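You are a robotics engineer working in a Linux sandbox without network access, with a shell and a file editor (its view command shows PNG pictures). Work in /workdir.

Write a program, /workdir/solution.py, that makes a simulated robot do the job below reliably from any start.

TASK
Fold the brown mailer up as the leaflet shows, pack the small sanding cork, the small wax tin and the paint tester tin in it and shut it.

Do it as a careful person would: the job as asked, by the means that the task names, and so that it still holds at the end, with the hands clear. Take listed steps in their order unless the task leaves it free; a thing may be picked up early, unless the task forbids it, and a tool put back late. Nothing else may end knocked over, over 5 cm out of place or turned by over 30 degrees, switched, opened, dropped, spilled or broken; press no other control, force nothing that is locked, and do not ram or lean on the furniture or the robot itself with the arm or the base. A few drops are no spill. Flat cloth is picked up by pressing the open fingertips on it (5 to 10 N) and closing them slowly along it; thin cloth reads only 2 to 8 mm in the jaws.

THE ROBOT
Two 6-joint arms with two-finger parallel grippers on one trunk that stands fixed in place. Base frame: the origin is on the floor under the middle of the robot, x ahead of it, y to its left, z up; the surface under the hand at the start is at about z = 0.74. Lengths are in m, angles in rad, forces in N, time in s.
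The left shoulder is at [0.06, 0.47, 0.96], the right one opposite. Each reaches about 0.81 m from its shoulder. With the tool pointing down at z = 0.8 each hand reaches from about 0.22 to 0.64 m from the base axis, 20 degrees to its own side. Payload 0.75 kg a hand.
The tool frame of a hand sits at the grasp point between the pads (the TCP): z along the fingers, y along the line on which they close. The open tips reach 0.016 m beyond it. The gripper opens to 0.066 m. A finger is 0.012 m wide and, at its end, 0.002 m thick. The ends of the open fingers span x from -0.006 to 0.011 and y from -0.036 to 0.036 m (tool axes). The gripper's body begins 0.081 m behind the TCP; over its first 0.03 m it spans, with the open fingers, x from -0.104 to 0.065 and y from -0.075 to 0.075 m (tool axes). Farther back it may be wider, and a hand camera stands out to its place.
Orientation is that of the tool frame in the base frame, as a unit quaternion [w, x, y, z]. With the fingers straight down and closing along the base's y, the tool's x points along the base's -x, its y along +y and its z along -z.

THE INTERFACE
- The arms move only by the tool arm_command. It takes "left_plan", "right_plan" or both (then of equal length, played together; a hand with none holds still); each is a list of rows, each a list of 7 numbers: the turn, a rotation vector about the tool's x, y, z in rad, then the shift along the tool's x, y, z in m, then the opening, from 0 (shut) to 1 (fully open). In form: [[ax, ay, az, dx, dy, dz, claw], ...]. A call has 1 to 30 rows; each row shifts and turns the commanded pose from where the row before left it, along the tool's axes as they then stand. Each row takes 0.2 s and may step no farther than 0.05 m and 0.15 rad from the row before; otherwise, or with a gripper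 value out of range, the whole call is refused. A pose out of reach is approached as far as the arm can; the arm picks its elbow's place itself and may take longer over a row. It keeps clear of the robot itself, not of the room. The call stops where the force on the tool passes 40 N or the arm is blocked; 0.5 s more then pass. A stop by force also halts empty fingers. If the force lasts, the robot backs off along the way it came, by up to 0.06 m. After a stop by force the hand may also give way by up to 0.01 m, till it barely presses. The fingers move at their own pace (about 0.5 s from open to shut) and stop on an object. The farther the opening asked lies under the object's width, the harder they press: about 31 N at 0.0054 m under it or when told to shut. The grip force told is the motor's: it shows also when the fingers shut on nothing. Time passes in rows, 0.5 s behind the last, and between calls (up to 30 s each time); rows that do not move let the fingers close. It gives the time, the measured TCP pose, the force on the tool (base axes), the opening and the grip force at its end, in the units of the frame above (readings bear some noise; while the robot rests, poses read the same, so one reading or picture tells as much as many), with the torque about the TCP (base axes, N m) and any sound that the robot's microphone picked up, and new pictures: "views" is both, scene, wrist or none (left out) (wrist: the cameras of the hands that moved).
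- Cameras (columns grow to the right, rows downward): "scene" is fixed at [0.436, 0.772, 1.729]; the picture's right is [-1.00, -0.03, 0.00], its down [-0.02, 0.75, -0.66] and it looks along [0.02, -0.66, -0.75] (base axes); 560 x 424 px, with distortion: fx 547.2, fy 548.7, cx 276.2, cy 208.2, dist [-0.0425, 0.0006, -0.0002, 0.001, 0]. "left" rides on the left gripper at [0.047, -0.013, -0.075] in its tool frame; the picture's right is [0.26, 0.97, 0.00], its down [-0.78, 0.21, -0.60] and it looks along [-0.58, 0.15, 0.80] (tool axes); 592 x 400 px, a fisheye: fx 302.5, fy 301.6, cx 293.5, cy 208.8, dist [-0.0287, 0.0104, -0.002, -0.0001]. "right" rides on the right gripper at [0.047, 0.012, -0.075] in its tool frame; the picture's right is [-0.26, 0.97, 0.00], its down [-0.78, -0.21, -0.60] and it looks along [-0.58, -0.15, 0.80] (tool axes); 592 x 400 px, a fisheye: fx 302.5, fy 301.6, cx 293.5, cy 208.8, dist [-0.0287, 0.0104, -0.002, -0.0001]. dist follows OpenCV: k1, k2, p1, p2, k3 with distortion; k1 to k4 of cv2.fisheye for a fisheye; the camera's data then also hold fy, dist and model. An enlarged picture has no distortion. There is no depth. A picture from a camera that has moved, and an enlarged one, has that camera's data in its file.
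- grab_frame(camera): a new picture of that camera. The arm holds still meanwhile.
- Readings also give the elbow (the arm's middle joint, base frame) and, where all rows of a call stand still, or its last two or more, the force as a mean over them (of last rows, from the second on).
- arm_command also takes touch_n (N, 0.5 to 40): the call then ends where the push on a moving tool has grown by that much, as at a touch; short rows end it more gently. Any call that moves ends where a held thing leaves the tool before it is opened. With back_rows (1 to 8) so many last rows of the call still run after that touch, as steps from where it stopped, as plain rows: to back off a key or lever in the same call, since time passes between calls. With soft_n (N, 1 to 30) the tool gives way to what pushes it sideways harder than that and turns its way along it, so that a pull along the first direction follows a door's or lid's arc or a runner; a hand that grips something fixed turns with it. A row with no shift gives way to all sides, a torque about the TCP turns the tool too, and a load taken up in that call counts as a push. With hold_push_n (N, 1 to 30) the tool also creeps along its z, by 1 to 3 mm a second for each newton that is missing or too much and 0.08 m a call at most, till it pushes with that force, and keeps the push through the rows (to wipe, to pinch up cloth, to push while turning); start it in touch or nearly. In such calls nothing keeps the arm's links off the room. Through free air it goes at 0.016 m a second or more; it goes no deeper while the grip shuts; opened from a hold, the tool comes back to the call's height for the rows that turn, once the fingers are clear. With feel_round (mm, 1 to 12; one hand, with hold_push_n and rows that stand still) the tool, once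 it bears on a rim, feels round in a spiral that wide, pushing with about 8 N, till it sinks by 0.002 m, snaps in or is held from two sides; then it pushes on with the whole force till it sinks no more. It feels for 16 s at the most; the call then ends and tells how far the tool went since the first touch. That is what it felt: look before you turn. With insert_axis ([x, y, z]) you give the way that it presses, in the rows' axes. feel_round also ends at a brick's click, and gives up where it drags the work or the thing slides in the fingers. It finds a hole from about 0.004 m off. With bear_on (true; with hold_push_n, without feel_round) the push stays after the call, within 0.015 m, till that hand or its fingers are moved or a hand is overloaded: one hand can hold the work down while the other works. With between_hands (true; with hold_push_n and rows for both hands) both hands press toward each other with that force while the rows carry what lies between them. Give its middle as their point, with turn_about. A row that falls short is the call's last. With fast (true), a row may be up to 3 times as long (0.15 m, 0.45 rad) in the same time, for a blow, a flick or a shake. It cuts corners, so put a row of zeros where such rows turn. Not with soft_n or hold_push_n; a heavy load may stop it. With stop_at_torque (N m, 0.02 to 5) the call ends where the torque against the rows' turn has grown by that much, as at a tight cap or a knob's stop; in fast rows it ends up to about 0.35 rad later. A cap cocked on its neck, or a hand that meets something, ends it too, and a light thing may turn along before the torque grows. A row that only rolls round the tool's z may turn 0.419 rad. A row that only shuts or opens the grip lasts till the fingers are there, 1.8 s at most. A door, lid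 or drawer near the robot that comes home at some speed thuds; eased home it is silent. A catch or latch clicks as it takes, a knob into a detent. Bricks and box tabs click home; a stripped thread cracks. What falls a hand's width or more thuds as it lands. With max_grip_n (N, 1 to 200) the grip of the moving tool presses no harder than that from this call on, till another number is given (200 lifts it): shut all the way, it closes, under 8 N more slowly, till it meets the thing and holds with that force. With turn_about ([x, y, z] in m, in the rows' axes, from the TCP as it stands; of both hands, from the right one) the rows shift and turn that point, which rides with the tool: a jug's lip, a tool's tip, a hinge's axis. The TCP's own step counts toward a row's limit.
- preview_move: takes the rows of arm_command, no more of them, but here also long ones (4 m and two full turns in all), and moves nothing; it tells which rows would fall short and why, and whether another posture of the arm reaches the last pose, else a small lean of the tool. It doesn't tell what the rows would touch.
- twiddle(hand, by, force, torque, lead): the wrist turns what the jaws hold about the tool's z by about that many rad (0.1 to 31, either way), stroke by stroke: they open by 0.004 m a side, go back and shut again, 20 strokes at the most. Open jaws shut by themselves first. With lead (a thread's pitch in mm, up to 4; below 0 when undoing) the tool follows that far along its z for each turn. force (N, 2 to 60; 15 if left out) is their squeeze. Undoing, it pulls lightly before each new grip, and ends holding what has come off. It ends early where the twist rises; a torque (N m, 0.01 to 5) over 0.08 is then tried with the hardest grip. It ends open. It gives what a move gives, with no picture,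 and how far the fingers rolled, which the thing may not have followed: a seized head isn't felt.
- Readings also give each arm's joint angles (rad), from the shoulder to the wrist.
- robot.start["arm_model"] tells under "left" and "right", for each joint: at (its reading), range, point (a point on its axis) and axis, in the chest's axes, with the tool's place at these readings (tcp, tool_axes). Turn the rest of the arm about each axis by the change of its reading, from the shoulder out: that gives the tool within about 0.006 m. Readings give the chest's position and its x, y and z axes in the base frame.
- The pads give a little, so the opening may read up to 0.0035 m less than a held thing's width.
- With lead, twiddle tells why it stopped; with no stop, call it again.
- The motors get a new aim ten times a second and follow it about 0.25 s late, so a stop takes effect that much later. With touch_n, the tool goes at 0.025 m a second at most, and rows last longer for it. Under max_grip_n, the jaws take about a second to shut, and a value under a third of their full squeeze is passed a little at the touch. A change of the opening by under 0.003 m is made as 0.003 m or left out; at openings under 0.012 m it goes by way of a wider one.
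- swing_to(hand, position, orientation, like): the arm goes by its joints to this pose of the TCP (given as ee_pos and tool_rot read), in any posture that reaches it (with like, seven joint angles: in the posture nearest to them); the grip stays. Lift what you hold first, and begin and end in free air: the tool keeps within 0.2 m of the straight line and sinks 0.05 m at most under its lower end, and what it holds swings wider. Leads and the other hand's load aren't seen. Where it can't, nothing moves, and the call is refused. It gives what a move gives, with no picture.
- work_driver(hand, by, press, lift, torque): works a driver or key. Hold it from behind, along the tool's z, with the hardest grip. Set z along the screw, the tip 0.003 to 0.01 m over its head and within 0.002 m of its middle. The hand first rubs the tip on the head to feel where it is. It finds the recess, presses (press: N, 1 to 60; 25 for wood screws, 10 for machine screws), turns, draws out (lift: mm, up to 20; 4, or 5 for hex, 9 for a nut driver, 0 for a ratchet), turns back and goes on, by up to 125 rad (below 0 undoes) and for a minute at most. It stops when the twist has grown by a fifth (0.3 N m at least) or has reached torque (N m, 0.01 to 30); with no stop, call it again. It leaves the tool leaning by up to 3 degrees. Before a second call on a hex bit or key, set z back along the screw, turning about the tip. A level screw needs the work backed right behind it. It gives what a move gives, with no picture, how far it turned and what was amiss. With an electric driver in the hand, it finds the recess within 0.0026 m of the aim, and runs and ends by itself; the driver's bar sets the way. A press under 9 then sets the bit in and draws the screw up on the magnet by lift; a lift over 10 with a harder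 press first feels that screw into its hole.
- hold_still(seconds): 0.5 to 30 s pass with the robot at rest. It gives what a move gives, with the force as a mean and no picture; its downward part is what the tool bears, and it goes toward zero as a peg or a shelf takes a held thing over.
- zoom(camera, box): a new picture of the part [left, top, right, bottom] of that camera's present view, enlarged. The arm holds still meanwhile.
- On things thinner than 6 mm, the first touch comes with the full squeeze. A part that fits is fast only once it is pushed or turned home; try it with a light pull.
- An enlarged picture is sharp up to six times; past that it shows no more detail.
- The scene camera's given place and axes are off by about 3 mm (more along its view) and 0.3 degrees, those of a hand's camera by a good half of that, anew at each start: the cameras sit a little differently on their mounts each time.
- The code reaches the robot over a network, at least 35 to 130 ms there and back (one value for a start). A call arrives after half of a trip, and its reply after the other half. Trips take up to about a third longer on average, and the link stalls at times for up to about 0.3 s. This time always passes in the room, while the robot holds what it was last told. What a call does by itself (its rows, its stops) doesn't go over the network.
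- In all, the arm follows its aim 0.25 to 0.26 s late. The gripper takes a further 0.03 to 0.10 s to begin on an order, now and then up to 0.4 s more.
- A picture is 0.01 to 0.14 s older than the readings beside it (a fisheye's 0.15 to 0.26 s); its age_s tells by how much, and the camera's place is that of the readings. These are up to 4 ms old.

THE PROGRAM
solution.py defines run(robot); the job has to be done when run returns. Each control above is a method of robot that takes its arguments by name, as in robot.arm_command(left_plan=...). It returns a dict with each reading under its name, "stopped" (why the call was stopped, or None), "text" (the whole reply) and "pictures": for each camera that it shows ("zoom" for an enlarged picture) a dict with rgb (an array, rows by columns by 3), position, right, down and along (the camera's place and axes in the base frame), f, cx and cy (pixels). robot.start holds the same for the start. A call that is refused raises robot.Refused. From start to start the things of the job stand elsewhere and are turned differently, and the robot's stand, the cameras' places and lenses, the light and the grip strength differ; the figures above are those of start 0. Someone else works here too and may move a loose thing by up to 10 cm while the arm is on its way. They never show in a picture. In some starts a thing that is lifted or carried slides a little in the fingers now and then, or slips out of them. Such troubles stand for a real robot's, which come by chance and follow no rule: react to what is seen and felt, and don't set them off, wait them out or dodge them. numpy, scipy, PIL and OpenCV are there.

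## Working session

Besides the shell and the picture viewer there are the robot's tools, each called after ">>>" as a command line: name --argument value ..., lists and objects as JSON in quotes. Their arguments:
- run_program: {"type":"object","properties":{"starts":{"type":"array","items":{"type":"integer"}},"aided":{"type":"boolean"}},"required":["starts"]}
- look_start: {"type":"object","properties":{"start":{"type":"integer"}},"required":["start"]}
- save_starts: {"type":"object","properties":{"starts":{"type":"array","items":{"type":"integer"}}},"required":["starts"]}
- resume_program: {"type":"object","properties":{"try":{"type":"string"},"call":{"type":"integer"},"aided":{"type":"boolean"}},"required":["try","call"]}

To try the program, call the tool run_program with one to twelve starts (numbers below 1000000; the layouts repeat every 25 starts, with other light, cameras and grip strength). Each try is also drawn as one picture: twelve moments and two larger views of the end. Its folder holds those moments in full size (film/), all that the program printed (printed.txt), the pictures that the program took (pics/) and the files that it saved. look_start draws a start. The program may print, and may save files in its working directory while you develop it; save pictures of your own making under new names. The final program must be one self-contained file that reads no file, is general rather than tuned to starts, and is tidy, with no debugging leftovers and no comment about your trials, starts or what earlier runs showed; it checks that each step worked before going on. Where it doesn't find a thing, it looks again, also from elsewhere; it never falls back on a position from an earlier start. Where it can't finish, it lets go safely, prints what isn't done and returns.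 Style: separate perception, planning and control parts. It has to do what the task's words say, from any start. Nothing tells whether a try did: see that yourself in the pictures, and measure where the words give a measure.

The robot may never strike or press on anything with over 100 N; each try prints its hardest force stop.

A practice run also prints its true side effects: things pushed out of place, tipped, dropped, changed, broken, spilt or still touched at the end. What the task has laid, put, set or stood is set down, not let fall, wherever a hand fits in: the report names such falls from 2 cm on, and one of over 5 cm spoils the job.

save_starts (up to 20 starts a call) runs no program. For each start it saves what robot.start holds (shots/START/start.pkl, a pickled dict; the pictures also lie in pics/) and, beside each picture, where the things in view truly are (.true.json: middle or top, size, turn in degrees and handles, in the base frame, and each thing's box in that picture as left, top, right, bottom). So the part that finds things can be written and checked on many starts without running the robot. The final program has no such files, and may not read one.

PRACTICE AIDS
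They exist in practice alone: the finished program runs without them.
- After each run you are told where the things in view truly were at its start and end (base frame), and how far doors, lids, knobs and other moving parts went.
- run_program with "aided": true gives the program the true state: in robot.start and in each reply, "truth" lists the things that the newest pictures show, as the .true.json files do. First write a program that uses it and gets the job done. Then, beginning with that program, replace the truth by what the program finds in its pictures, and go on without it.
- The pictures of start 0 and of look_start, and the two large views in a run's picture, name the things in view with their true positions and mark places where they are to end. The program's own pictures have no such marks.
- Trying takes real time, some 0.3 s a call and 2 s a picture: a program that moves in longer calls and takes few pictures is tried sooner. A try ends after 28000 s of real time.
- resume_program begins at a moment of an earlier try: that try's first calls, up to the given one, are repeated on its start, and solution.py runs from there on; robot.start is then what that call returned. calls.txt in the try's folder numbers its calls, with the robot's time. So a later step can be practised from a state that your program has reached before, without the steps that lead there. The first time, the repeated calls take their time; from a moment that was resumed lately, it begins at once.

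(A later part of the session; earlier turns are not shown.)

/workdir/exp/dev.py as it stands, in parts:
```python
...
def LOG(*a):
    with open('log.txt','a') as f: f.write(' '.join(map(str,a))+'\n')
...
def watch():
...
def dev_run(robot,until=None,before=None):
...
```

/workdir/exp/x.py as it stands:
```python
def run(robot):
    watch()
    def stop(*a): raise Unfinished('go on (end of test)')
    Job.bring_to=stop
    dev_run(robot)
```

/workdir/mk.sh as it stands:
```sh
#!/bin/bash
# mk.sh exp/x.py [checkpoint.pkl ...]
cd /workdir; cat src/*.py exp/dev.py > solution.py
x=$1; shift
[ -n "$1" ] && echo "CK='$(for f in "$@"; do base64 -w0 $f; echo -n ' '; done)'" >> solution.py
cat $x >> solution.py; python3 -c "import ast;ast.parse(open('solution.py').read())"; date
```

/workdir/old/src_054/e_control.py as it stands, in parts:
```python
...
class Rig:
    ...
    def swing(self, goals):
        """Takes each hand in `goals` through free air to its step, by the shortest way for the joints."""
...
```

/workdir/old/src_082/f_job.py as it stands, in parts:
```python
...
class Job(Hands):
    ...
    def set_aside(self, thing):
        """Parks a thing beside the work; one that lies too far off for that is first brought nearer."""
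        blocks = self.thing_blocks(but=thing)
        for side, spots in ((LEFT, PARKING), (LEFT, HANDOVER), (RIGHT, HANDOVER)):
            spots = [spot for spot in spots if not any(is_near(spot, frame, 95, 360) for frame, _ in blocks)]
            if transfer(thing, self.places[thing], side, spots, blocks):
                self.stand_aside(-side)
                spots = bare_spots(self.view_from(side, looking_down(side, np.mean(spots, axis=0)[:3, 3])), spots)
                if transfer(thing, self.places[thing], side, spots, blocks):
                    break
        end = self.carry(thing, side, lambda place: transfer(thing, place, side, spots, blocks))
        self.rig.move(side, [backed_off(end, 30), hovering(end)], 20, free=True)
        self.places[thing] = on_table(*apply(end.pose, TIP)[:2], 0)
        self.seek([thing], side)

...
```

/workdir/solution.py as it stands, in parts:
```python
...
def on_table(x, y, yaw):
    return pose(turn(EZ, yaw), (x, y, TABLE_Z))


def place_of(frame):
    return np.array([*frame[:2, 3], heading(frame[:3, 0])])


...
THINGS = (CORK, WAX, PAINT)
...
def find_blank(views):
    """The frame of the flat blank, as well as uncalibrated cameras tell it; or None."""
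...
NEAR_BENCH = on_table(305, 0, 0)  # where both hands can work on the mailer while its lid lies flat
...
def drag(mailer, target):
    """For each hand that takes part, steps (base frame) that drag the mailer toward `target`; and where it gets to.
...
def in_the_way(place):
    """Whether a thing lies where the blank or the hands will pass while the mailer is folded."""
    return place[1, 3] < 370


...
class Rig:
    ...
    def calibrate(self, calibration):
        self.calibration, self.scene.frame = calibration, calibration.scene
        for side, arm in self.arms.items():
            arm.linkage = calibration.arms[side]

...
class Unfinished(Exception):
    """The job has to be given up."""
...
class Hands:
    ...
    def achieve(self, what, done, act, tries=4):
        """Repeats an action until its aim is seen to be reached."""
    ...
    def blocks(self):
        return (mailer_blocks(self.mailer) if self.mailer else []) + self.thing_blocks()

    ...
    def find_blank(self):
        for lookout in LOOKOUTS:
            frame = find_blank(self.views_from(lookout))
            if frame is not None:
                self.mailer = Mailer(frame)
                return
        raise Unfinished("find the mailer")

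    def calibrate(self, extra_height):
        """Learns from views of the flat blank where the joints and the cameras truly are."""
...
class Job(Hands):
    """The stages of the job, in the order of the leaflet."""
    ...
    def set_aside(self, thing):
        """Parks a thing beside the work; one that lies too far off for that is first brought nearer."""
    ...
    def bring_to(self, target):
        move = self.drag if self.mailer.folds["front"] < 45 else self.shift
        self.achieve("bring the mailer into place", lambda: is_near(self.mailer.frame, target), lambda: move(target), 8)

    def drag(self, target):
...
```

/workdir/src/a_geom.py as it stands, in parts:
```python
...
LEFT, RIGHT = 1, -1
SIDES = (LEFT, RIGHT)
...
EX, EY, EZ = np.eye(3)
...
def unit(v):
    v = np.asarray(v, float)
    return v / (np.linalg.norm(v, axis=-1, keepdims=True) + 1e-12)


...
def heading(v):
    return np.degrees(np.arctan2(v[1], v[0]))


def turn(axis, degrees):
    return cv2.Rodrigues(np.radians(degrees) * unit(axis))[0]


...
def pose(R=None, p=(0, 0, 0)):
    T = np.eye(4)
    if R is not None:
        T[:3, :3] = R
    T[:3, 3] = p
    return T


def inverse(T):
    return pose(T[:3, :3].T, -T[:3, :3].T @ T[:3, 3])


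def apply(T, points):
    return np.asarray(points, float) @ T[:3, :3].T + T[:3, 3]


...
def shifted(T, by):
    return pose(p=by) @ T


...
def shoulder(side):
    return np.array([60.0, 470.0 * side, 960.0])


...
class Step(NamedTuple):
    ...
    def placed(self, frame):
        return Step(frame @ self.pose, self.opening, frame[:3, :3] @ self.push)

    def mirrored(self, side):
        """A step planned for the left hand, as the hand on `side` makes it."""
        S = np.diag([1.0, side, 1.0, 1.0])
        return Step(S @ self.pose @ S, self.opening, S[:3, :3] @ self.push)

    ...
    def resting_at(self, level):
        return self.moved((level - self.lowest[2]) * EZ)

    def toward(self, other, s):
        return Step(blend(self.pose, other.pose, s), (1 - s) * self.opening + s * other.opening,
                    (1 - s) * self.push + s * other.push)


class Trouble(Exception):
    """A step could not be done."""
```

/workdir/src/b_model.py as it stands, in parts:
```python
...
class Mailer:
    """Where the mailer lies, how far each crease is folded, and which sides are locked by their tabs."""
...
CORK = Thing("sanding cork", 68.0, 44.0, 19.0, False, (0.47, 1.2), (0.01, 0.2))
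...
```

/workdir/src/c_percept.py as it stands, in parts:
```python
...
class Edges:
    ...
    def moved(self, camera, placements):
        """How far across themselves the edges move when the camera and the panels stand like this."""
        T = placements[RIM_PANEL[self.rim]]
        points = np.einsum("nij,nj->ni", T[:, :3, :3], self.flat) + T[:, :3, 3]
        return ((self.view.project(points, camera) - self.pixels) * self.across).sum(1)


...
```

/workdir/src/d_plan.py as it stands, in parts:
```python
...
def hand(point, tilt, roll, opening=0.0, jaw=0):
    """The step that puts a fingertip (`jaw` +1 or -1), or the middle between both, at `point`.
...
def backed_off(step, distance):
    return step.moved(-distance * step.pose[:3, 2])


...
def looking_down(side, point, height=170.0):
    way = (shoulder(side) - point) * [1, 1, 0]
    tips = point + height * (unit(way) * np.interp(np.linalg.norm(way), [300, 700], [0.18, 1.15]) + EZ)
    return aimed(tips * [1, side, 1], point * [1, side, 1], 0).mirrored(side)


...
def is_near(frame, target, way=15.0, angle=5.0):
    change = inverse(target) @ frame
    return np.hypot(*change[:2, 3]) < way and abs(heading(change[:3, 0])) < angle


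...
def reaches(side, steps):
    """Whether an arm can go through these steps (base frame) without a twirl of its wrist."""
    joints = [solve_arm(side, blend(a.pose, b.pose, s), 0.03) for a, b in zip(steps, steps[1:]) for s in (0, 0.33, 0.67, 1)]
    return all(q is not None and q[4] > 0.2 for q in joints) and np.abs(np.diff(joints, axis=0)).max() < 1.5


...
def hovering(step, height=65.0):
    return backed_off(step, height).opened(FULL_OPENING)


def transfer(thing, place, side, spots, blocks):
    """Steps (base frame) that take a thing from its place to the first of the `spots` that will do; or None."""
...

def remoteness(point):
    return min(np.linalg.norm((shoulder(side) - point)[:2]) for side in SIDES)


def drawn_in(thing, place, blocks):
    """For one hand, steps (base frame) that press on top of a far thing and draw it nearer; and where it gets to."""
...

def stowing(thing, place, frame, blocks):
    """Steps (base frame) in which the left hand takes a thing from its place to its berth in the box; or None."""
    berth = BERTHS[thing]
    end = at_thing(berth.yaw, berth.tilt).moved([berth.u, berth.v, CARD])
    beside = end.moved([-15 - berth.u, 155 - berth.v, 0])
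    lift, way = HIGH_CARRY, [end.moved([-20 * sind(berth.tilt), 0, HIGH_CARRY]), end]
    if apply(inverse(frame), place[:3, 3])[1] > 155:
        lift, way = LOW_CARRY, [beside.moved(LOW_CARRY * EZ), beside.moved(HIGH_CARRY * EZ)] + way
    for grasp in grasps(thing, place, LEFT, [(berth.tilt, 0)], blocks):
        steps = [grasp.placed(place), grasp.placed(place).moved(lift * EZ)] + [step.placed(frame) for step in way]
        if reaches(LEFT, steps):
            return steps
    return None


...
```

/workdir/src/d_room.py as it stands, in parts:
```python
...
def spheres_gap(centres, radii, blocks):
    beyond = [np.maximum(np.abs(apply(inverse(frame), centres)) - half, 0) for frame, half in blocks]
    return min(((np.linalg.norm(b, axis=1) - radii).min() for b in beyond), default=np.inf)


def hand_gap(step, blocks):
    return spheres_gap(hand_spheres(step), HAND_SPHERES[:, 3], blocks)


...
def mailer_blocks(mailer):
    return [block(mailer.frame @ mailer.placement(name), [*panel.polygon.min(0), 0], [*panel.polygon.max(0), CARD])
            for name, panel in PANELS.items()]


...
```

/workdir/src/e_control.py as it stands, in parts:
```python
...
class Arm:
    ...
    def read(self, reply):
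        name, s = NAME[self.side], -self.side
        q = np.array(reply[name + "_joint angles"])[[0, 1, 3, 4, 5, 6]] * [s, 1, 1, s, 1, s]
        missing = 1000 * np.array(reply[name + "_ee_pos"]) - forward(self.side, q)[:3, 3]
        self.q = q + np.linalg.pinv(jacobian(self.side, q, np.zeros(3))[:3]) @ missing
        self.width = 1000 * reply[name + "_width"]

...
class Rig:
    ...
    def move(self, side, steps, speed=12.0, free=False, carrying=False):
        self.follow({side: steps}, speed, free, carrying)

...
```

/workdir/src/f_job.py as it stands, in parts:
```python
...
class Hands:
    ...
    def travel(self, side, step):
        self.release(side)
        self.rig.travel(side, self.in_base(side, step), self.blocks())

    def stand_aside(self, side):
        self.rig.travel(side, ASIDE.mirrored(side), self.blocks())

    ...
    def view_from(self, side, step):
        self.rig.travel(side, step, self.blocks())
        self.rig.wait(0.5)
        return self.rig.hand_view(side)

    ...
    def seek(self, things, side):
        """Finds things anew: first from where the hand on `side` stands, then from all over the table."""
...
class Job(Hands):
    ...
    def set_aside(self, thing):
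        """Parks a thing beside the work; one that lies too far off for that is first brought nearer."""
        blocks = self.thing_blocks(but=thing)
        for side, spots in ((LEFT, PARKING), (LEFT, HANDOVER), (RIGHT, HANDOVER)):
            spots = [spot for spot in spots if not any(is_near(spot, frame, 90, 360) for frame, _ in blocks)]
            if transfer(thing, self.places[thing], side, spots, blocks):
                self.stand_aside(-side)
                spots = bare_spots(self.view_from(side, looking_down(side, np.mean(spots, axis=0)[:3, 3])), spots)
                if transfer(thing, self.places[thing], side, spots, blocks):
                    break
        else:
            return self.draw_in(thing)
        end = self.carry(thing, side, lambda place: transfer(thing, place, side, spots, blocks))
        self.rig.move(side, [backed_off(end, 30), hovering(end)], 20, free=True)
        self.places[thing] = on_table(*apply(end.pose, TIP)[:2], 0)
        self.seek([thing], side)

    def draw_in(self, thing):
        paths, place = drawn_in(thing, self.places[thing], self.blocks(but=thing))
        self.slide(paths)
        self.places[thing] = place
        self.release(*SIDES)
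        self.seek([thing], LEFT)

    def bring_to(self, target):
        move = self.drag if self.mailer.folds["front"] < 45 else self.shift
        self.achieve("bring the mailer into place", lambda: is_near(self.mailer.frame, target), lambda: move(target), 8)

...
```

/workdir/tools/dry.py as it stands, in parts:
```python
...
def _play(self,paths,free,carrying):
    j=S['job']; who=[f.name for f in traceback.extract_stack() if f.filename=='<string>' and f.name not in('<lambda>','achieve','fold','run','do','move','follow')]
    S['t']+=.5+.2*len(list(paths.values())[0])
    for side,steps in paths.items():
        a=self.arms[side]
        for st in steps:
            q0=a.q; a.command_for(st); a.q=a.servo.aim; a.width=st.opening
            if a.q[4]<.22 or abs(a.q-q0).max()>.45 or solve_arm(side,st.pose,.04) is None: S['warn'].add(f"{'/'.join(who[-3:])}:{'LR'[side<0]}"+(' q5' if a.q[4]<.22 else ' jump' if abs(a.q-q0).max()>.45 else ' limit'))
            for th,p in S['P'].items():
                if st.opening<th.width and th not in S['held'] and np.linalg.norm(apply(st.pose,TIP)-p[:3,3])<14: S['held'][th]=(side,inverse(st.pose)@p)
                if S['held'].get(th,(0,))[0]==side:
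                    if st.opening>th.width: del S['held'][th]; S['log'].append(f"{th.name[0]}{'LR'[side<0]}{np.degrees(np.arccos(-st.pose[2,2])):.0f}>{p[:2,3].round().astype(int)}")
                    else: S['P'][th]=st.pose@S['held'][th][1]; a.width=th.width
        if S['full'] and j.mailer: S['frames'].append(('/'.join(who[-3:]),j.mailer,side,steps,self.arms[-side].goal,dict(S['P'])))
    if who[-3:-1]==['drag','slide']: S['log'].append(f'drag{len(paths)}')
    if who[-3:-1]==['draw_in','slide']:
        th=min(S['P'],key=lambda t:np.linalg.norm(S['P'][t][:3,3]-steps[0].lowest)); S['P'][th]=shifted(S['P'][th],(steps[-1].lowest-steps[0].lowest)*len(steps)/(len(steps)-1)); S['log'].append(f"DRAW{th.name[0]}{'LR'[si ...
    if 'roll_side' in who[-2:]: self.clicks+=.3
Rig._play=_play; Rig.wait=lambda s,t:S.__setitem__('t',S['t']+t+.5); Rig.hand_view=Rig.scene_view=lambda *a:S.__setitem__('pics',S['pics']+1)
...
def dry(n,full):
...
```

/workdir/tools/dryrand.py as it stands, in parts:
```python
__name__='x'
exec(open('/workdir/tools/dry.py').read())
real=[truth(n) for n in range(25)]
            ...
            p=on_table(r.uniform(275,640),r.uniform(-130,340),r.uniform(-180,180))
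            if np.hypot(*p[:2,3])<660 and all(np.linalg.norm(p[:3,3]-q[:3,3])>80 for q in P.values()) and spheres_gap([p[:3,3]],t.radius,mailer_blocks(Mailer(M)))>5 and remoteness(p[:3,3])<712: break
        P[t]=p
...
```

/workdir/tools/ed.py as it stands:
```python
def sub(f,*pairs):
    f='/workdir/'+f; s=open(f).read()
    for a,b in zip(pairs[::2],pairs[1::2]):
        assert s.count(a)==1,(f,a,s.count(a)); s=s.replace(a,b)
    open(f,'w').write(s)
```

```bash
cd /workdir && cat > exp/x2.py <<'EOF'
def run(robot):
    watch()
    def mr(self):
        far=[t for t in THINGS if remoteness(self.places[t][:3,3])>560]
        for t in far:
            LOG('# draw',t.name,place_of(self.places[t]),place_of(drawn_in(t,self.places[t],self.blocks(t))[1]))
            self.draw_in(t)
            LOG('  ->',place_of(self.places[t]))
        if far: raise Unfinished('go on (end of test)')
        for thing in sorted(THINGS, key=lambda thing: -self.places[thing][1, 3]):
            self.achieve(f"set the {thing.name} aside", lambda: not in_the_way(self.places[thing]), lambda: self.set_aside(thing), 6)
        s=np.sign(place_of(self.mailer.frame)[2])
        for x,a in ((370,70),(400,100),(420,135),(420,168)):
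            if a>abs(place_of(self.mailer.frame)[2])+10: self.drag(on_table(x,-60,s*a)); LOG('  at',place_of(self.mailer.frame))
        self.find_blank()
        self.calibrate(50)
        self.bring_to(NEAR_BENCH)
        raise Unfinished('go on (end of test)')
    Job.make_room=mr
    dev_run(robot)
EOF
./mk.sh exp/x2.py
```

```text
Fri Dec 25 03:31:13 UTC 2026
```

>>> run_program --starts '[400,403,413,414,417,421]' --aided true

```text
start 400: the program ran to its end; ended at 180 s after 112 calls; force stops 0; side effects: none; picture: runs/083_start400/film.png
truly, at the start (base frame, m): brown mailer middle [0.345, -0.193, 0.741], turned -85.0 degrees; small sanding cork middle [0.631, 0.061, 0.749], turned 108.0 degrees; brown mailer inside top [0.349, -0.193, 0.743], turned -85.0 degrees; small wax tin middle [0.469, 0.051, 0.75], turned -54.0 degrees; paint tester tin middle [0.619, 0.216, 0.753], turned -112.0 degrees; brown mailer right back ear middle [0.436, -0.295, 0.741], turned to 0.0 degrees (shut 90.0, open 0.0); brown mailer right lid wing middle [0.518, -0.277, 0.741], turned to 0.0 degrees (shut 90.0, open 0.0); brown mailer right outer wall middle [0.356, -0.311, 0.741], turned to -0.0 degrees (shut 90.0, open 0.0); brown mailer right wall top middle [0.358, -0.343, 0.741], turned to 0.0 degrees (shut 90.0, open 0.0); brown mailer right inner wall middle [0.361, -0.374, 0.741], turned to 0.0 degrees (shut 90.0, open 0.0); brown mailer back wall middle [0.428, -0.186, 0.741], turned to -0.0 degrees (shut 90.0, open 0.0); brown mailer lid middle [0.509, -0.179, 0.741], turned to -0.0 degrees (shut 90.0, open 0.0); brown mailer right front ear middle [0.273, -0.309, 0.741], turned to -0.0 degrees (shut 90.0, open 0.0); brown mailer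 tuck flap middle [0.587, -0.173, 0.741], turned to -0.0 degrees (shut 90.0, open 0.0); brown mailer front wall middle [0.263, -0.201, 0.741], turned to -0.0 degrees (shut 90.0, open 0.0); brown mailer left back ear middle [0.417, -0.078, 0.741], turned to 0.0 degrees (shut 90.0, open 0.0)
truly, at the end (base frame, m): brown mailer middle [0.345, -0.193, 0.741], turned -85.0 degrees; small sanding cork middle [0.631, 0.061, 0.749], turned 108.0 degrees; brown mailer inside top [0.349, -0.193, 0.743], turned -85.0 degrees; small wax tin middle [0.383, 0.136, 0.75], turned -55.0 degrees; paint tester tin middle [0.515, 0.275, 0.753], turned -112.0 degrees; brown mailer right wall top middle [0.358, -0.343, 0.741], turned to 0.0 degrees (shut 90.0, open 0.0); brown mailer right outer wall middle [0.356, -0.311, 0.741], turned to -0.0 degrees (shut 90.0, open 0.0); brown mailer right inner wall middle [0.361, -0.374, 0.741], turned to 0.0 degrees (shut 90.0, open 0.0); brown mailer right back ear middle [0.436, -0.295, 0.741], turned to 0.0 degrees (shut 90.0, open 0.0); brown mailer right front ear middle [0.273, -0.309, 0.741], turned to -0.0 degrees (shut 90.0, open 0.0); brown mailer back wall middle [0.428, -0.186, 0.741], turned to -0.0 degrees (shut 90.0, open 0.0); brown mailer right lid wing middle [0.518, -0.277, 0.741], turned to 0.0 degrees (shut 90.0, open 0.0); brown mailer front wall middle [0.263, -0.201, 0.741], turned to -0.0 degrees (shut 90.0, open 0.0); gilt ornament middle [0.605, 0.405, 0.746], turned 0.0 degrees; brown mailer lid middle [0.509, -0.179, 0.741], turned to -0.0 degrees (shut 90.0, open 0.0); white china knob middle [0.572, 0.489, 0.752], turned -90.0 degrees
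truly, parts that move: brown mailer right back ear turns from 90 (shut) to 0 (open) degrees: 0 at the start, 0 to 0 on the way, 0 at the end; brown mailer right lid wing turns from 90 (shut) to 0 (open) degrees: 0 at the start, 0 to 0 on the way, 0 at the end; brown mailer right outer wall turns from 90 (shut) to 0 (open) degrees: -0 at the start, -0 to -0 on the way, -0 at the end; brown mailer right wall top turns from 90 (shut) to 0 (open) degrees: 0 at the start, 0 to 0 on the way, 0 at the end; brown mailer right inner wall turns from 90 (shut) to 0 (open) degrees: 0 at the start, 0 to 0 on the way, 0 at the end; brown mailer back wall turns from 90 (shut) to 0 (open) degrees: -0 at the start, -0 to -0 on the way, -0 at the end; brown mailer lid turns from 90 (shut) to 0 (open) degrees: -0 at the start, -0 to -0 on the way, -0 at the end; brown mailer right front ear turns from 90 (shut) to 0 (open) degrees: -0 at the start, -0 to -0 on the way, -0 at the end

start 403: the program ran to its end; ended at 98 s after 71 calls; force stops 0; side effects: none; picture: runs/083_start403/film.png
truly, at the start (base frame, m): brown mailer middle [0.398, -0.101, 0.741], turned -116.0 degrees; small sanding cork middle [0.458, 0.174, 0.749], turned -173.0 degrees; brown mailer inside top [0.401, -0.103, 0.743], turned -116.0 degrees; small wax tin middle [0.284, 0.09, 0.75], turned -121.0 degrees; paint tester tin middle [0.576, 0.023, 0.753], turned -50.0 degrees; brown mailer right outer wall middle [0.347, -0.207, 0.741], turned to -0.0 degrees (shut 90.0, open 0.0); brown mailer right wall top middle [0.333, -0.236, 0.741], turned to 0.0 degrees (shut 90.0, open 0.0); brown mailer right back ear middle [0.424, -0.234, 0.741], turned to 0.0 degrees (shut 90.0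, open 0.0); brown mailer right inner wall middle [0.319, -0.265, 0.741], turned to 0.0 degrees (shut 90.0, open 0.0); brown mailer right front ear middle [0.277, -0.164, 0.741], turned to -0.0 degrees (shut 90.0, open 0.0); brown mailer back wall middle [0.473, -0.137, 0.741], turned to -0.0 degrees (shut 90.0, open 0.0); brown mailer front wall middle [0.323, -0.065, 0.741], turned to 0.0 degrees (shut 90.0, open 0.0); brown mailer right lid wing middle [0.504, -0.261, 0.741], turned to 0.0 degrees (shut 90.0, open 0.0); brown mailer lid middle [0.546, -0.172, 0.741], turned to -0.0 degrees (shut 90.0, open 0.0); brown mailer left front ear middle [0.371, 0.032, 0.741], turned to -0.0 degrees (shut 90.0, open 0.0); brown mailer left outer wall middle [0.449, 0.005, 0.741], turned to -0.0 degrees (shut 90.0, open 0.0)
truly, at the end (base frame, m): brown mailer middle [0.398, -0.101, 0.741], turned -116.0 degrees; small sanding cork middle [0.458, 0.174, 0.749], turned -173.0 degrees; brown mailer inside top [0.401, -0.103, 0.743], turned -116.0 degrees; small wax tin middle [0.284, 0.09, 0.75], turned -121.0 degrees; paint tester tin middle [0.548, 0.145, 0.753], turned -50.0 degrees; brown mailer right inner wall middle [0.319, -0.265, 0.741], turned to 0.0 degrees (shut 90.0, open 0.0); brown mailer right wall top middle [0.333, -0.236, 0.741], turned to 0.0 degrees (shut 90.0, open 0.0); brown mailer right back ear middle [0.424, -0.234, 0.741], turned to 0.0 degrees (shut 90.0, open 0.0); brown mailer left inner wall middle [0.476, 0.062, 0.741], turned to 0.0 degrees (shut 90.0, open 0.0); brown mailer right outer wall middle [0.347, -0.207, 0.741], turned to -0.0 degrees (shut 90.0, open 0.0); brown mailer left front ear middle [0.371, 0.032, 0.741], turned to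 -0.0 degrees (shut 90.0, open 0.0); brown mailer left wall top middle [0.463, 0.034, 0.741], turned to 0.0 degrees (shut 90.0, open 0.0); brown mailer right lid wing middle [0.504, -0.261, 0.741], turned to 0.0 degrees (shut 90.0, open 0.0); brown mailer left outer wall middle [0.449, 0.005, 0.741], turned to -0.0 degrees (shut 90.0, open 0.0); brown mailer right front ear middle [0.277, -0.164, 0.741], turned to -0.0 degrees (shut 90.0, open 0.0); brown mailer back wall middle [0.473, -0.137, 0.741], turned to -0.0 degrees (shut 90.0, open 0.0)
truly, parts that move: brown mailer right outer wall turns from 90 (shut) to 0 (open) degrees: -0 at the start, -0 to -0 on the way, -0 at the end; brown mailer right wall top turns from 90 (shut) to 0 (open) degrees: 0 at the start, 0 to 0 on the way, 0 at the end; brown mailer right back ear turns from 90 (shut) to 0 (open) degrees: 0 at the start, 0 to 0 on the way, 0 at the end; brown mailer right inner wall turns from 90 (shut) to 0 (open) degrees: 0 at the start, 0 to 0 on the way, 0 at the end; brown mailer right front ear turns from 90 (shut) to 0 (open) degrees: -0 at the start, -0 to -0 on the way, -0 at the end; brown mailer back wall turns from 90 (shut) to 0 (open) degrees: -0 at the start, -0 to -0 on the way, -0 at the end; brown mailer front wall turns from 90 (shut) to 0 (open) degrees: 0 at the start, 0 to 0 on the way, 0 at the end; brown mailer right lid wing turns from 90 (shut) to 0 (open) degrees: 0 at the start, 0 to 0 on the way, 0 at the end

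start 413: the program ran to its end; ended at 125 s after 79 calls; force stops 0; side effects: none; picture: runs/083_start413/film.png
truly, at the start (base frame, m): brown mailer middle [0.339, -0.198, 0.741], turned -111.0 degrees; small sanding cork middle [0.589, -0.053, 0.749], turned 103.0 degrees; brown mailer inside top [0.343, -0.2, 0.743], turned -111.0 degrees; small wax tin middle [0.517, 0.192, 0.75], turned 44.0 degrees; paint tester tin middle [0.311, 0.108, 0.753], turned 125.0 degrees; brown mailer back wall middle [0.417, -0.228, 0.741], turned to -0.0 degrees (shut 90.0, open 0.0); brown mailer lid middle [0.493, -0.257, 0.741], turned to -0.0 degrees (shut 90.0, open 0.0); brown mailer left back ear middle [0.454, -0.126, 0.741], turned to 0.0 degrees (shut 90.0, open 0.0); brown mailer left lid wing middle [0.529, -0.166, 0.741], turned to 0.0 degrees (shut 90.0, open 0.0); brown mailer right back ear middle [0.376, -0.329, 0.741], turned to 0.0 degrees (shut 90.0, open 0.0); brown mailer left outer wall middle [0.381, -0.088, 0.741], turned to -0.0 degrees (shut 90.0, open 0.0); brown mailer right lid wing middle [0.458, -0.349, 0.741], turned to 0.0 degrees (shut 90.0, open 0.0); brown mailer tuck flap middle [0.565, -0.285, 0.741], turned to -0.0 degrees (shut 90.0, open 0.0); brown mailer left wall top middle [0.393, -0.058, 0.741], turned to 0.0 degrees (shut 90.0, open 0.0); brown mailer right outer wall middle [0.297, -0.308, 0.741], turned to -0.0 degrees (shut 90.0, open 0.0); brown mailer front wall middle [0.262, -0.168, 0.741], turned to 0.0 degrees (shut 90.0, open 0.0)
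truly, at the end (base frame, m): brown mailer middle [0.339, -0.198, 0.741], turned -111.0 degrees; small sanding cork middle [0.564, -0.075, 0.749], turned 103.0 degrees; brown mailer inside top [0.343, -0.2, 0.743], turned -111.0 degrees; small wax tin middle [0.517, 0.192, 0.75], turned 44.0 degrees; paint tester tin middle [0.311, 0.108, 0.753], turned 125.0 degrees; brown mailer left inner wall middle [0.404, -0.029, 0.741], turned to 0.0 degrees (shut 90.0, open 0.0); brown mailer left wall top middle [0.393, -0.058, 0.741], turned to 0.0 degrees (shut 90.0, open 0.0); brown mailer left outer wall middle [0.381, -0.088, 0.741], turned to -0.0 degrees (shut 90.0, open 0.0); brown mailer left back ear middle [0.454, -0.126, 0.741], turned to 0.0 degrees (shut 90.0, open 0.0); brown mailer right back ear middle [0.376, -0.329, 0.741], turned to 0.0 degrees (shut 90.0, open 0.0); brown mailer right outer wall middle [0.297, -0.308, 0.741], turned to -0.0 degrees (shut 90.0, open 0.0); brown mailer right wall top middle [0.285, -0.338, 0.741], turned to 0.0 degrees (shut 90.0, open 0.0); brown mailer right inner wall middle [0.274, -0.368, 0.741], turned to 0.0 degrees (shut 90.0, open 0.0); brown mailer left front ear middle [0.302, -0.067, 0.741], turned to -0.0 degrees (shut 90.0, open 0.0); brown mailer right lid wing middle [0.458, -0.349, 0.741], turned to 0.0 degrees (shut 90.0, open 0.0); brown mailer back wall middle [0.417, -0.228, 0.741], turned to -0.0 degrees (shut 90.0, open 0.0)
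truly, parts that move: brown mailer back wall turns from 90 (shut) to 0 (open) degrees: -0 at the start, -0 to -0 on the way, -0 at the end; brown mailer lid turns from 90 (shut) to 0 (open) degrees: -0 at the start, -0 to -0 on the way, -0 at the end; brown mailer left back ear turns from 90 (shut) to 0 (open) degrees: 0 at the start, 0 to 0 on the way, 0 at the end; brown mailer left lid wing turns from 90 (shut) to 0 (open) degrees: 0 at the start, 0 to 0 on the way, 0 at the end; brown mailer right back ear turns from 90 (shut) to 0 (open) degrees: 0 at the start, 0 to 0 on the way, 0 at the end; brown mailer left outer wall turns from 90 (shut) to 0 (open) degrees: -0 at the start, -0 to -0 on the way, -0 at the end; brown mailer right lid wing turns from 90 (shut) to 0 (open) degrees: 0 at the start, 0 to 0 on the way, 0 at the end; brown mailer tuck flap turns from 90 (shut) to 0 (open) degrees: -0 at the start, -0 to -0 on the way, -0 at the end

start 414: the program ran to its end; ended at 153 s after 97 calls; force stops 0; side effects: none; picture: runs/083_start414/film.png
truly, at the start (base frame, m): brown mailer middle [0.382, -0.235, 0.741], turned -105.0 degrees; small sanding cork middle [0.576, -0.106, 0.749], turned 88.0 degrees; brown mailer inside top [0.386, -0.236, 0.743], turned -105.0 degrees; small wax tin middle [0.484, 0.21, 0.75], turned 5.0 degrees; paint tester tin middle [0.519, 0.034, 0.753], turned -17.0 degrees; brown mailer front wall middle [0.302, -0.213, 0.741], turned to 0.0 degrees (shut 90.0, open 0.0); brown mailer left inner wall middle [0.43, -0.06, 0.741], turned to 0.0 degrees (shut 90.0, open 0.0); brown mailer right front ear middle [0.275, -0.318, 0.741], turned to -0.0 degrees (shut 90.0, open 0.0); brown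 mailer right outer wall middle [0.351, -0.348, 0.741], turned to -0.0 degrees (shut 90.0, open 0.0); brown mailer left wall top middle [0.422, -0.09, 0.741], turned to 0.0 degrees (shut 90.0, open 0.0); brown mailer left front ear middle [0.332, -0.108, 0.741], turned to -0.0 degrees (shut 90.0, open 0.0); brown mailer back wall middle [0.462, -0.257, 0.741], turned to -0.0 degrees (shut 90.0, open 0.0); brown mailer right wall top middle [0.342, -0.379, 0.741], turned to 0.0 degrees (shut 90.0, open 0.0); brown mailer left outer wall middle [0.413, -0.121, 0.741], turned to -0.0 degrees (shut 90.0, open 0.0); brown mailer right back ear middle [0.432, -0.361, 0.741], turned to 0.0 degrees (shut 90.0, open 0.0); brown mailer right inner wall middle [0.334, -0.41, 0.741], turned to 0.0 degrees (shut 90.0, open 0.0)
truly, at the end (base frame, m): brown mailer middle [0.382, -0.235, 0.741], turned -105.0 degrees; small sanding cork middle [0.557, -0.093, 0.749], turned 88.0 degrees; brown mailer inside top [0.386, -0.236, 0.743], turned -105.0 degrees; small wax tin middle [0.484, 0.21, 0.75], turned 5.0 degrees; paint tester tin middle [0.433, 0.121, 0.753], turned -17.0 degrees; brown mailer right outer wall middle [0.351, -0.348, 0.741], turned to -0.0 degrees (shut 90.0, open 0.0); brown mailer right wall top middle [0.342, -0.379, 0.741], turned to 0.0 degrees (shut 90.0, open 0.0); brown mailer right inner wall middle [0.334, -0.41, 0.741], turned to 0.0 degrees (shut 90.0, open 0.0); brown mailer right back ear middle [0.432, -0.361, 0.741], turned to 0.0 degrees (shut 90.0, open 0.0); brown mailer right front ear middle [0.275, -0.318, 0.741], turned to -0.0 degrees (shut 90.0, open 0.0); brown mailer back wall middle [0.462, -0.257, 0.741], turned to -0.0 degrees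 (shut 90.0, open 0.0); brown mailer front wall middle [0.302, -0.213, 0.741], turned to 0.0 degrees (shut 90.0, open 0.0); brown mailer right lid wing middle [0.515, -0.373, 0.741], turned to 0.0 degrees (shut 90.0, open 0.0); brown mailer lid middle [0.541, -0.278, 0.741], turned to -0.0 degrees (shut 90.0, open 0.0); brown mailer left outer wall middle [0.413, -0.121, 0.741], turned to -0.0 degrees (shut 90.0, open 0.0); brown mailer left back ear middle [0.489, -0.152, 0.741], turned to 0.0 degrees (shut 90.0, open 0.0)
truly, parts that move: brown mailer front wall turns from 90 (shut) to 0 (open) degrees: 0 at the start, 0 to 0 on the way, 0 at the end; brown mailer left inner wall turns from 90 (shut) to 0 (open) degrees: 0 at the start, 0 to 0 on the way, 0 at the end; brown mailer right front ear turns from 90 (shut) to 0 (open) degrees: -0 at the start, -0 to -0 on the way, -0 at the end; brown mailer right outer wall turns from 90 (shut) to 0 (open) degrees: -0 at the start, -0 to -0 on the way, -0 at the end; brown mailer left wall top turns from 90 (shut) to 0 (open) degrees: 0 at the start, 0 to 0 on the way, 0 at the end; brown mailer left front ear turns from 90 (shut) to 0 (open) degrees: -0 at the start, -0 to -0 on the way, -0 at the end; brown mailer back wall turns from 90 (shut) to 0 (open) degrees: -0 at the start, -0 to -0 on the way, -0 at the end; brown mailer right wall top turns from 90 (shut) to 0 (open) degrees: 0 at the start, 0 to 0 on the way, 0 at the end

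start 417: the program ran to its end; ended at 587 s after 367 calls; force stops 0; side effects: none; picture: runs/083_start417/film.png
truly, at the start (base frame, m): brown mailer middle [0.343, -0.159, 0.741], turned -60.0 degrees; small sanding cork middle [0.371, 0.151, 0.749], turned -135.0 degrees; brown mailer inside top [0.346, -0.157, 0.743], turned -60.0 degrees; small wax tin middle [0.503, 0.277, 0.75], turned -179.0 degrees; paint tester tin middle [0.322, 0.234, 0.753], turned 2.0 degrees; brown mailer left inner wall middle [0.251, -0.002, 0.741], turned to 0.0 degrees (shut 90.0, open 0.0); brown mailer left back ear middle [0.359, -0.024, 0.741], turned to 0.0 degrees (shut 90.0, open 0.0); brown mailer left lid wing middle [0.436, 0.009, 0.741], turned to 0.0 degrees (shut 90.0, open 0.0); brown mailer left wall top middle [0.267, -0.029, 0.741], turned to 0.0 degrees (shut 90.0, open 0.0); brown mailer left outer wall middle [0.284, -0.057, 0.741], turned to -0.0 degrees (shut 90.0, open 0.0); brown mailer left front ear middle [0.218, -0.106, 0.741], turned to -0.0 degrees (shut 90.0, open 0.0); brown mailer front wall middle [0.272, -0.2, 0.741], turned to 0.0 degrees (shut 90.0, open 0.0); brown mailer back wall middle [0.415, -0.117, 0.741], turned to -0.0 degrees (shut 90.0, open 0.0); brown mailer right front ear middle [0.327, -0.294, 0.741], turned to -0.0 degrees (shut 90.0, open 0.0); brown mailer right outer wall middle [0.402, -0.26, 0.741], turned to -0.0 degrees (shut 90.0, open 0.0); brown mailer lid middle [0.485, -0.076, 0.741], turned to -0.0 degrees (shut 90.0, open 0.0)
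truly, at the end (base frame, m): brown mailer middle [0.308, -0.002, 0.741], turned -88.0 degrees; small sanding cork middle [0.41, 0.446, 0.749], turned 150.0 degrees; brown mailer inside top [0.312, -0.002, 0.743], turned -88.0 degrees; small wax tin middle [0.332, 0.396, 0.75], turned -165.0 degrees; paint tester tin middle [0.329, 0.496, 0.753], turned 17.0 degrees; brown mailer right inner wall middle [0.313, -0.184, 0.742], turned to 0.1 degrees (shut 90.0, open 0.0); brown mailer left inner wall middle [0.303, 0.179, 0.742], turned to -0.0 degrees (shut 90.0, open 0.0); brown mailer left back ear middle [0.386, 0.109, 0.742], turned to 0.3 degrees (shut 90.0, open 0.0); brown mailer right wall top middle [0.312, -0.152, 0.742], turned to -0.1 degrees (shut 90.0, open 0.0); brown mailer right back ear middle [0.393, -0.108, 0.742], turned to 0.4 degrees (shut 90.0, open 0.0); brown mailer left wall top middle [0.304, 0.148, 0.742], turned to 0.3 degrees (shut 90.0, open 0.0); brown mailer right outer wall middle [0.311, -0.12, 0.742], turned to 0.1 degrees (shut 90.0, open 0.0); brown mailer left outer wall middle [0.305, 0.115, 0.742], turned to 0.0 degrees (shut 90.0, open 0.0); brown mailer left lid wing middle [0.47, 0.101, 0.742], turned to 0.3 degrees (shut 90.0, open 0.0); brown mailer right lid wing middle [0.476, -0.096, 0.742], turned to 0.3 degrees (shut 90.0, open 0.0); brown mailer right front ear middle [0.229, -0.113, 0.742], turned to 0.3 degrees (shut 90.0, open 0.0)
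truly, parts that move: brown mailer left inner wall turns from 90 (shut) to 0 (open) degrees: 0 at the start, 0 to 0 on the way, -0 at the end; brown mailer left back ear turns from 90 (shut) to 0 (open) degrees: 0 at the start, 0 to 0.3 on the way, 0.3 at the end; brown mailer left lid wing turns from 90 (shut) to 0 (open) degrees: 0 at the start, 0 to 0.3 on the way, 0.3 at the end; brown mailer left wall top turns from 90 (shut) to 0 (open) degrees: 0 at the start, 0 to 0.4 on the way, 0.3 at the end; brown mailer left outer wall turns from 90 (shut) to 0 (open) degrees: -0 at the start, -0 to 0.1 on the way, 0 at the end; brown mailer left front ear turns from 90 (shut) to 0 (open) degrees: -0 at the start, -0 to 0.3 on the way, 0.3 at the end; brown mailer front wall turns from 90 (shut) to 0 (open) degrees: 0 at the start, 0 to 0.2 on the way, 0.2 at the end; brown mailer back wall turns from 90 (shut) to 0 (open) degrees: -0 at the start, -0.1 to 0.1 on the way, 0 at the end

start 421: the program ran to its end; ended at 551 s after 344 calls; force stops 0; side effects: none; picture: runs/083_start421/film.png
truly, at the start (base frame, m): brown mailer middle [0.415, -0.153, 0.742], turned -175.0 degrees; small sanding cork middle [0.412, 0.106, 0.749], turned 56.0 degrees; brown mailer inside top [0.416, -0.157, 0.743], turned -175.0 degrees; small wax tin middle [0.311, 0.18, 0.75], turned 62.0 degrees; paint tester tin middle [0.422, 0.195, 0.753], turned 126.0 degrees; brown mailer right outer wall middle [0.298, -0.163, 0.742], turned to -0.0 degrees (shut 90.0, open 0.0); brown mailer right front ear middle [0.301, -0.081, 0.742], turned to 0.0 degrees (shut 90.0, open 0.0); brown mailer right wall top middle [0.266, -0.166, 0.742], turned to -0.0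 degrees (shut 90.0, open 0.0); brown mailer front wall middle [0.409, -0.071, 0.742], turned to -0.0 degrees (shut 90.0, open 0.0); brown mailer right inner wall middle [0.234, -0.168, 0.742], turned to -0.0 degrees (shut 90.0, open 0.0); brown mailer right back ear middle [0.314, -0.244, 0.742], turned to -0.0 degrees (shut 90.0, open 0.0); brown mailer back wall middle [0.422, -0.236, 0.742], turned to -0.0 degrees (shut 90.0, open 0.0); brown mailer left front ear middle [0.517, -0.063, 0.742], turned to -0.0 degrees (shut 90.0, open 0.0); brown mailer left outer wall middle [0.533, -0.144, 0.742], turned to -0.0 degrees (shut 90.0, open 0.0); brown mailer right lid wing middle [0.331, -0.326, 0.742], turned to -0.0 degrees (shut 90.0, open 0.0); brown mailer lid middle [0.429, -0.317, 0.742], turned to 0.0 degrees (shut 90.0, open 0.0)
truly, at the end (base frame, m): brown mailer middle [0.304, 0.007, 0.741], turned -93.0 degrees; small sanding cork middle [0.411, 0.449, 0.749], turned -30.0 degrees; brown mailer inside top [0.308, 0.007, 0.743], turned -93.0 degrees; small wax tin middle [0.329, 0.498, 0.75], turned 77.0 degrees; paint tester tin middle [0.329, 0.396, 0.753], turned 141.0 degrees; brown mailer left inner wall middle [0.313, 0.188, 0.742], turned to 0.1 degrees (shut 90.0, open 0.0); brown mailer left wall top middle [0.311, 0.156, 0.742], turned to -0.1 degrees (shut 90.0, open 0.0); brown mailer left back ear middle [0.391, 0.111, 0.742], turned to 0.4 degrees (shut 90.0, open 0.0); brown mailer right back ear middle [0.38, -0.106, 0.742], turned to 0.3 degrees (shut 90.0, open 0.0); brown mailer right inner wall middle [0.295, -0.175, 0.742], turned to 0.0 degrees (shut 90.0, open 0.0); brown mailer left outer wall middle [0.31, 0.124, 0.742],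 turned to 0.0 degrees (shut 90.0, open 0.0); brown mailer right wall top middle [0.296, -0.143, 0.742], turned to 0.2 degrees (shut 90.0, open 0.0); brown mailer right lid wing middle [0.464, -0.1, 0.742], turned to 0.3 degrees (shut 90.0, open 0.0); brown mailer left lid wing middle [0.474, 0.097, 0.742], turned to 0.3 degrees (shut 90.0, open 0.0); brown mailer right outer wall middle [0.298, -0.111, 0.742], turned to 0.1 degrees (shut 90.0, open 0.0); brown mailer left front ear middle [0.228, 0.119, 0.742], turned to 0.3 degrees (shut 90.0, open 0.0)
truly, parts that move: brown mailer right outer wall turns from 90 (shut) to 0 (open) degrees: -0 at the start, -0 to 0.1 on the way, 0.1 at the end; brown mailer right front ear turns from 90 (shut) to 0 (open) degrees: 0 at the start, 0 to 0.2 on the way, 0.2 at the end; brown mailer right wall top turns from 90 (shut) to 0 (open) degrees: -0 at the start, -0 to 0.3 on the way, 0.2 at the end; brown mailer front wall turns from 90 (shut) to 0 (open) degrees: -0 at the start, -0 to 0.1 on the way, 0.1 at the end; brown mailer right inner wall turns from 90 (shut) to 0 (open) degrees: -0 at the start, -0 to -0 on the way, 0 at the end; brown mailer right back ear turns from 90 (shut) to 0 (open) degrees: -0 at the start, -0 to 0.3 on the way, 0.3 at the end; brown mailer back wall turns from 90 (shut) to 0 (open) degrees: -0 at the start, -0.1 to -0 on the way, 0 at the end; brown mailer left front ear turns from 90 (shut) to 0 (open) degrees: -0 at the start, -0 to 0.3 on the way, 0.3 at the end
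```

```bash
cd /workdir; for s in 400 403 413 414; do echo == $s; grep -A14 "# draw" runs/083_start$s/log.txt | grep -v "^  File\|^    raise\|Trace" | cut -c1-150 | head -34; done; for s in 417 421; do echo == $s; grep -A200 "# .* drag" runs/083_start$s/log.txt | grep "^#\|  at\|!!\|blank\|cal\|??" | cut -c1-170; done
```

```text
== 400
# draw sanding cork [624.4  58.8  18. ] [520.5 118.8  18. ]
    63 l [204 298  24] m [ -8   2 -13] f [0 0 2] w20  
    seen sanding cork [631.  61. 749.] 108.0 0 in box 
  -> [622.4  61.6  18. ]
# draw wax tin [464.4  52.4   0. ] [379.5 137.3   0. ]
    seen wax tin [383. 136. 750.] -55.0 0 in box 
  -> [379.6 135.6   0. ]
# draw paint tester tin [612.4 211.6   0. ] [508.5 271.6   0. ]
    ? 109 paint tester tin False None [515. 275. 158.]
    seen paint tester tin [515. 275. 753.] -112.0 0 in box 
  -> [509.6 270.4   0. ]
    getattr(job,st)()
    ~~~~~~~~~~~~~~~^^
    if far: raise Unfinished('go on (end of test)')
            ^^^^^^^^^^^^^^^^^^^^^^^^^^^^^^^^^^^^^^^
<run_path>.Unfinished: could not go on (end of test)

== 403
# draw paint tester tin [572.4  25.6   0. ] [541.3 141.5   0. ]
    59 l [ 26 280  29] m [-1  4  0] f [ 1  1 -5] w20  
    seen paint tester tin [548. 145. 753.] -50.0 0 in box 
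  -> [545.6 147.2   0. ]
    getattr(job,st)()
    ~~~~~~~~~~~~~~~^^
    if far: raise Unfinished('go on (end of test)')
            ^^^^^^^^^^^^^^^^^^^^^^^^^^^^^^^^^^^^^^^
<run_path>.Unfinished: could not go on (end of test)

== 413
# draw sanding cork [584.4 -56.4  12. ] [542.  -98.8  12. ]
    64 r [ 153 -169   22] m [ 0  5 -5] f [ 1 -1 -4] w20  
    ? 76 sanding cork False [560. -76.  12.] [564. -75.  13.]
    seen sanding cork [564. -75. 749.] 103.0 0 in box 
  -> [560.4 -79.2  12. ]
    getattr(job,st)()
    ~~~~~~~~~~~~~~~^^
    if far: raise Unfinished('go on (end of test)')
            ^^^^^^^^^^^^^^^^^^^^^^^^^^^^^^^^^^^^^^^
<run_path>.Unfinished: could not go on (end of test)

== 414
# draw sanding cork [ 571.6 -100.4   -2. ] [519.6 -70.4  -2. ]
    ? 77 sanding cork False [553. -84.  -4.] [557. -93.  -2.]
    seen sanding cork [557. -93. 749.] 88.0 0 in box 
  -> [554.  -87.2  -2. ]
# draw paint tester tin [516.4  37.6   0. ] [431.5 122.5   0. ]
    seen paint tester tin [433. 121. 753.] -17.0 0 in box 
  -> [430.4 123.6   0. ]
    getattr(job,st)()
    ~~~~~~~~~~~~~~~^^
    if far: raise Unfinished('go on (end of test)')
            ^^^^^^^^^^^^^^^^^^^^^^^^^^^^^^^^^^^^^^^
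<run_path>.Unfinished: could not go on (end of test)

== 417
# 120 drag | t 184 real 306  
  at [377.1 -65.2  50. ]
# 141 drag | t 218 real 377  
  at [393.4 -58.6  85.4]
# 163 drag | t 252 real 451  
  at [415.1 -67.6 122.5]
# 185 drag | t 287 real 522  
  at [422.4 -59.3 159.6]
    blank [422.5 -60.  159.6] [423. -60. 160.]
    cal 13 26 [ -1.  -3.   1.  49. -36. -52.] [ -1.   2.   4.  35.  21. -42.]
# 257 drag | t 409 real 728  
# 279 drag | t 441 real 785  
# 301 drag | t 476 real 867  
# 323 drag | t 522 real 942  
# 345 drag | t 555 real 1011  
FAILED 367 Traceback (most recent call last):
== 421
# 122 drag | t 197 real 328  
  at [402.5 -73.  -96.3]
# 143 drag | t 228 real 391  
  at [ 422.2  -66.4 -116.8]
# 165 drag | t 260 real 455  
  at [ 419.1  -64.6 -152.6]
    blank [ 419.   -64.5 -152.4] [ 420.  -64. -153.]
    cal 12 25 [ -1.  -4.   8.  42. -46.  -7.] [ 0. -1.  1. -0. 30. -2.]
# 234 drag | t 373 real 652  
# 256 drag | t 408 real 719  
# 278 drag | t 443 real 792  
# 300 drag | t 485 real 859  
# 322 drag | t 518 real 918  
FAILED 344 Traceback (most recent call last):
```

```bash
cd /workdir && cp old/src_082/d_room.py src/d_room.py && cp old/src_082/f_job.py src/f_job.py && python3 - <<'EOF'
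exec(open('/workdir/tools/ed.py').read())
s=open('/workdir/src/d_plan.py').read()
a=s.index('def remoteness('); b=s.index('def stowing(')
s=s[:a]+'''def swinging(thing, place, blocks):
    """A side, and steps (base frame) in which that hand pushes one end of a thing round until it points at the shoulder."""
    side = LEFT if place[1, 3] > 0 else RIGHT
    to_shoulder = apply(inverse(place), shoulder(side))
    for tilt, end in product((36, 48), (1, -1)):
        finger = hand(np.zeros(3), tilt, 0).resting_at(7).mirrored(side).placed(pose(turn(EZ, heading(to_shoulder) - 115 * side)))
        corner = end * np.sign(to_shoulder) * [1, -1, 0]
        steps = [finger.moved(corner * [thing.length / 2 - 12, thing.width / 2 + gap, 0]).placed(place) for gap in (20, -36)]
        if reaches(side, [hovering(steps[0])] + steps) and min(hand_gap(step, blocks) for step in steps) > 0:
            return side, steps
    raise Trouble(f"there is no way to move the {thing.name} from where it lies")


'''+s[b:]
open('/workdir/src/d_plan.py','w').write(s)
sub('src/f_job.py',"is_near(spot, frame, 95, 360)","is_near(spot, frame, 90, 360)",
'''                if transfer(thing, self.places[thing], side, spots, blocks):
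                    break
''','''                if transfer(thing, self.places[thing], side, spots, blocks):
                    break
        else:
            return self.swing(thing, blocks)
''',
'''    def bring_to(self, target):''','''    def swing(self, thing, blocks):
        """Turns a thing that lies so far off, and so much across the arm's reach, that the jaws cannot get round it."""
        side, (start, end) = swinging(thing, self.places[thing], blocks)
        self.stand_aside(-side)
        self.rig.travel(side, backed_off(start, 65), self.blocks())
        self.rig.move(side, [start, end], 6)
        self.rig.move(side, [end.toward(start, 0.4), backed_off(start, 65)], free=True)
        self.view_from(side, looking_down(side, self.places[thing][:3, 3]))
        self.seek([thing], side)

    def bring_to(self, target):''',
"lambda: move(target), 8)","lambda: move(target), 10)",
"lambda: self.set_aside(thing), 6)","lambda: self.set_aside(thing), 8)")
s=open('/workdir/tools/dry.py').read()
a=s.index("    if who[-3:-1]==['drag'"); b=s.index("    if 'roll_side'")
s=s[:a]+'''    if who[-2]=='drag': S['log'].append(f'drag{len(paths)}')
    if who[-2]=='swing' and not free:
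        th=min(S['P'],key=lambda t:np.linalg.norm(S['P'][t][:3,3]-steps[-1].lowest)); p=S['P'][th]; d=unit(steps[-1].lowest-steps[-2].lowest)
        S['P'][th]=shifted(p@pose(turn(EZ,35*np.sign(np.cross(steps[-1].lowest-p[:3,3],d)[2]))),18*d); S['log'].append(f"SWING{th.name[0]}{'LR'[side<0]}{np.degrees(np.arccos(-st.pose[2,2])):.0f}>{place_of(S['P'][th]).round().astype(int)}")
'''+s[b:]
open('/workdir/tools/dry.py','w').write(s)
sub('tools/dryrand.py',"spheres_gap([p[:3,3]],t.radius,mailer_blocks(Mailer(M)))>5 and remoteness(p[:3,3])<712","min(np.linalg.norm(np.maximum(np.abs(apply(inverse(f),p[:3,3]))-h,0)) for f,h in mailer_blocks(Mailer(M)))>t.radius+5 and (620 if t==CORK and seed>=1000 else 0)<min(np.linalg.norm((shoulder(s)-p[:3,3])[:2]) for s in SIDES)<705")
EOF
(python3 tools/dryrand.py 1000 1050 > /tmp/r1.txt & python3 tools/dryrand.py 1050 1100 > /tmp/r2.txt; wait); cat /tmp/r1.txt /tmp/r2.txt | uniq | grep "FAIL\|CRASH\|While\|SWING" | sed 's/pics.*cpu//' | cut -c1-230
```

```text
Still running in the background as job /tmp/bash_jobs.1000/15ac8894098d (pid 17017).<string>:31: RuntimeWarning: invalid value encountered in arccos
<string>:31: RuntimeWarning: invalid value encountered in arccos
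```

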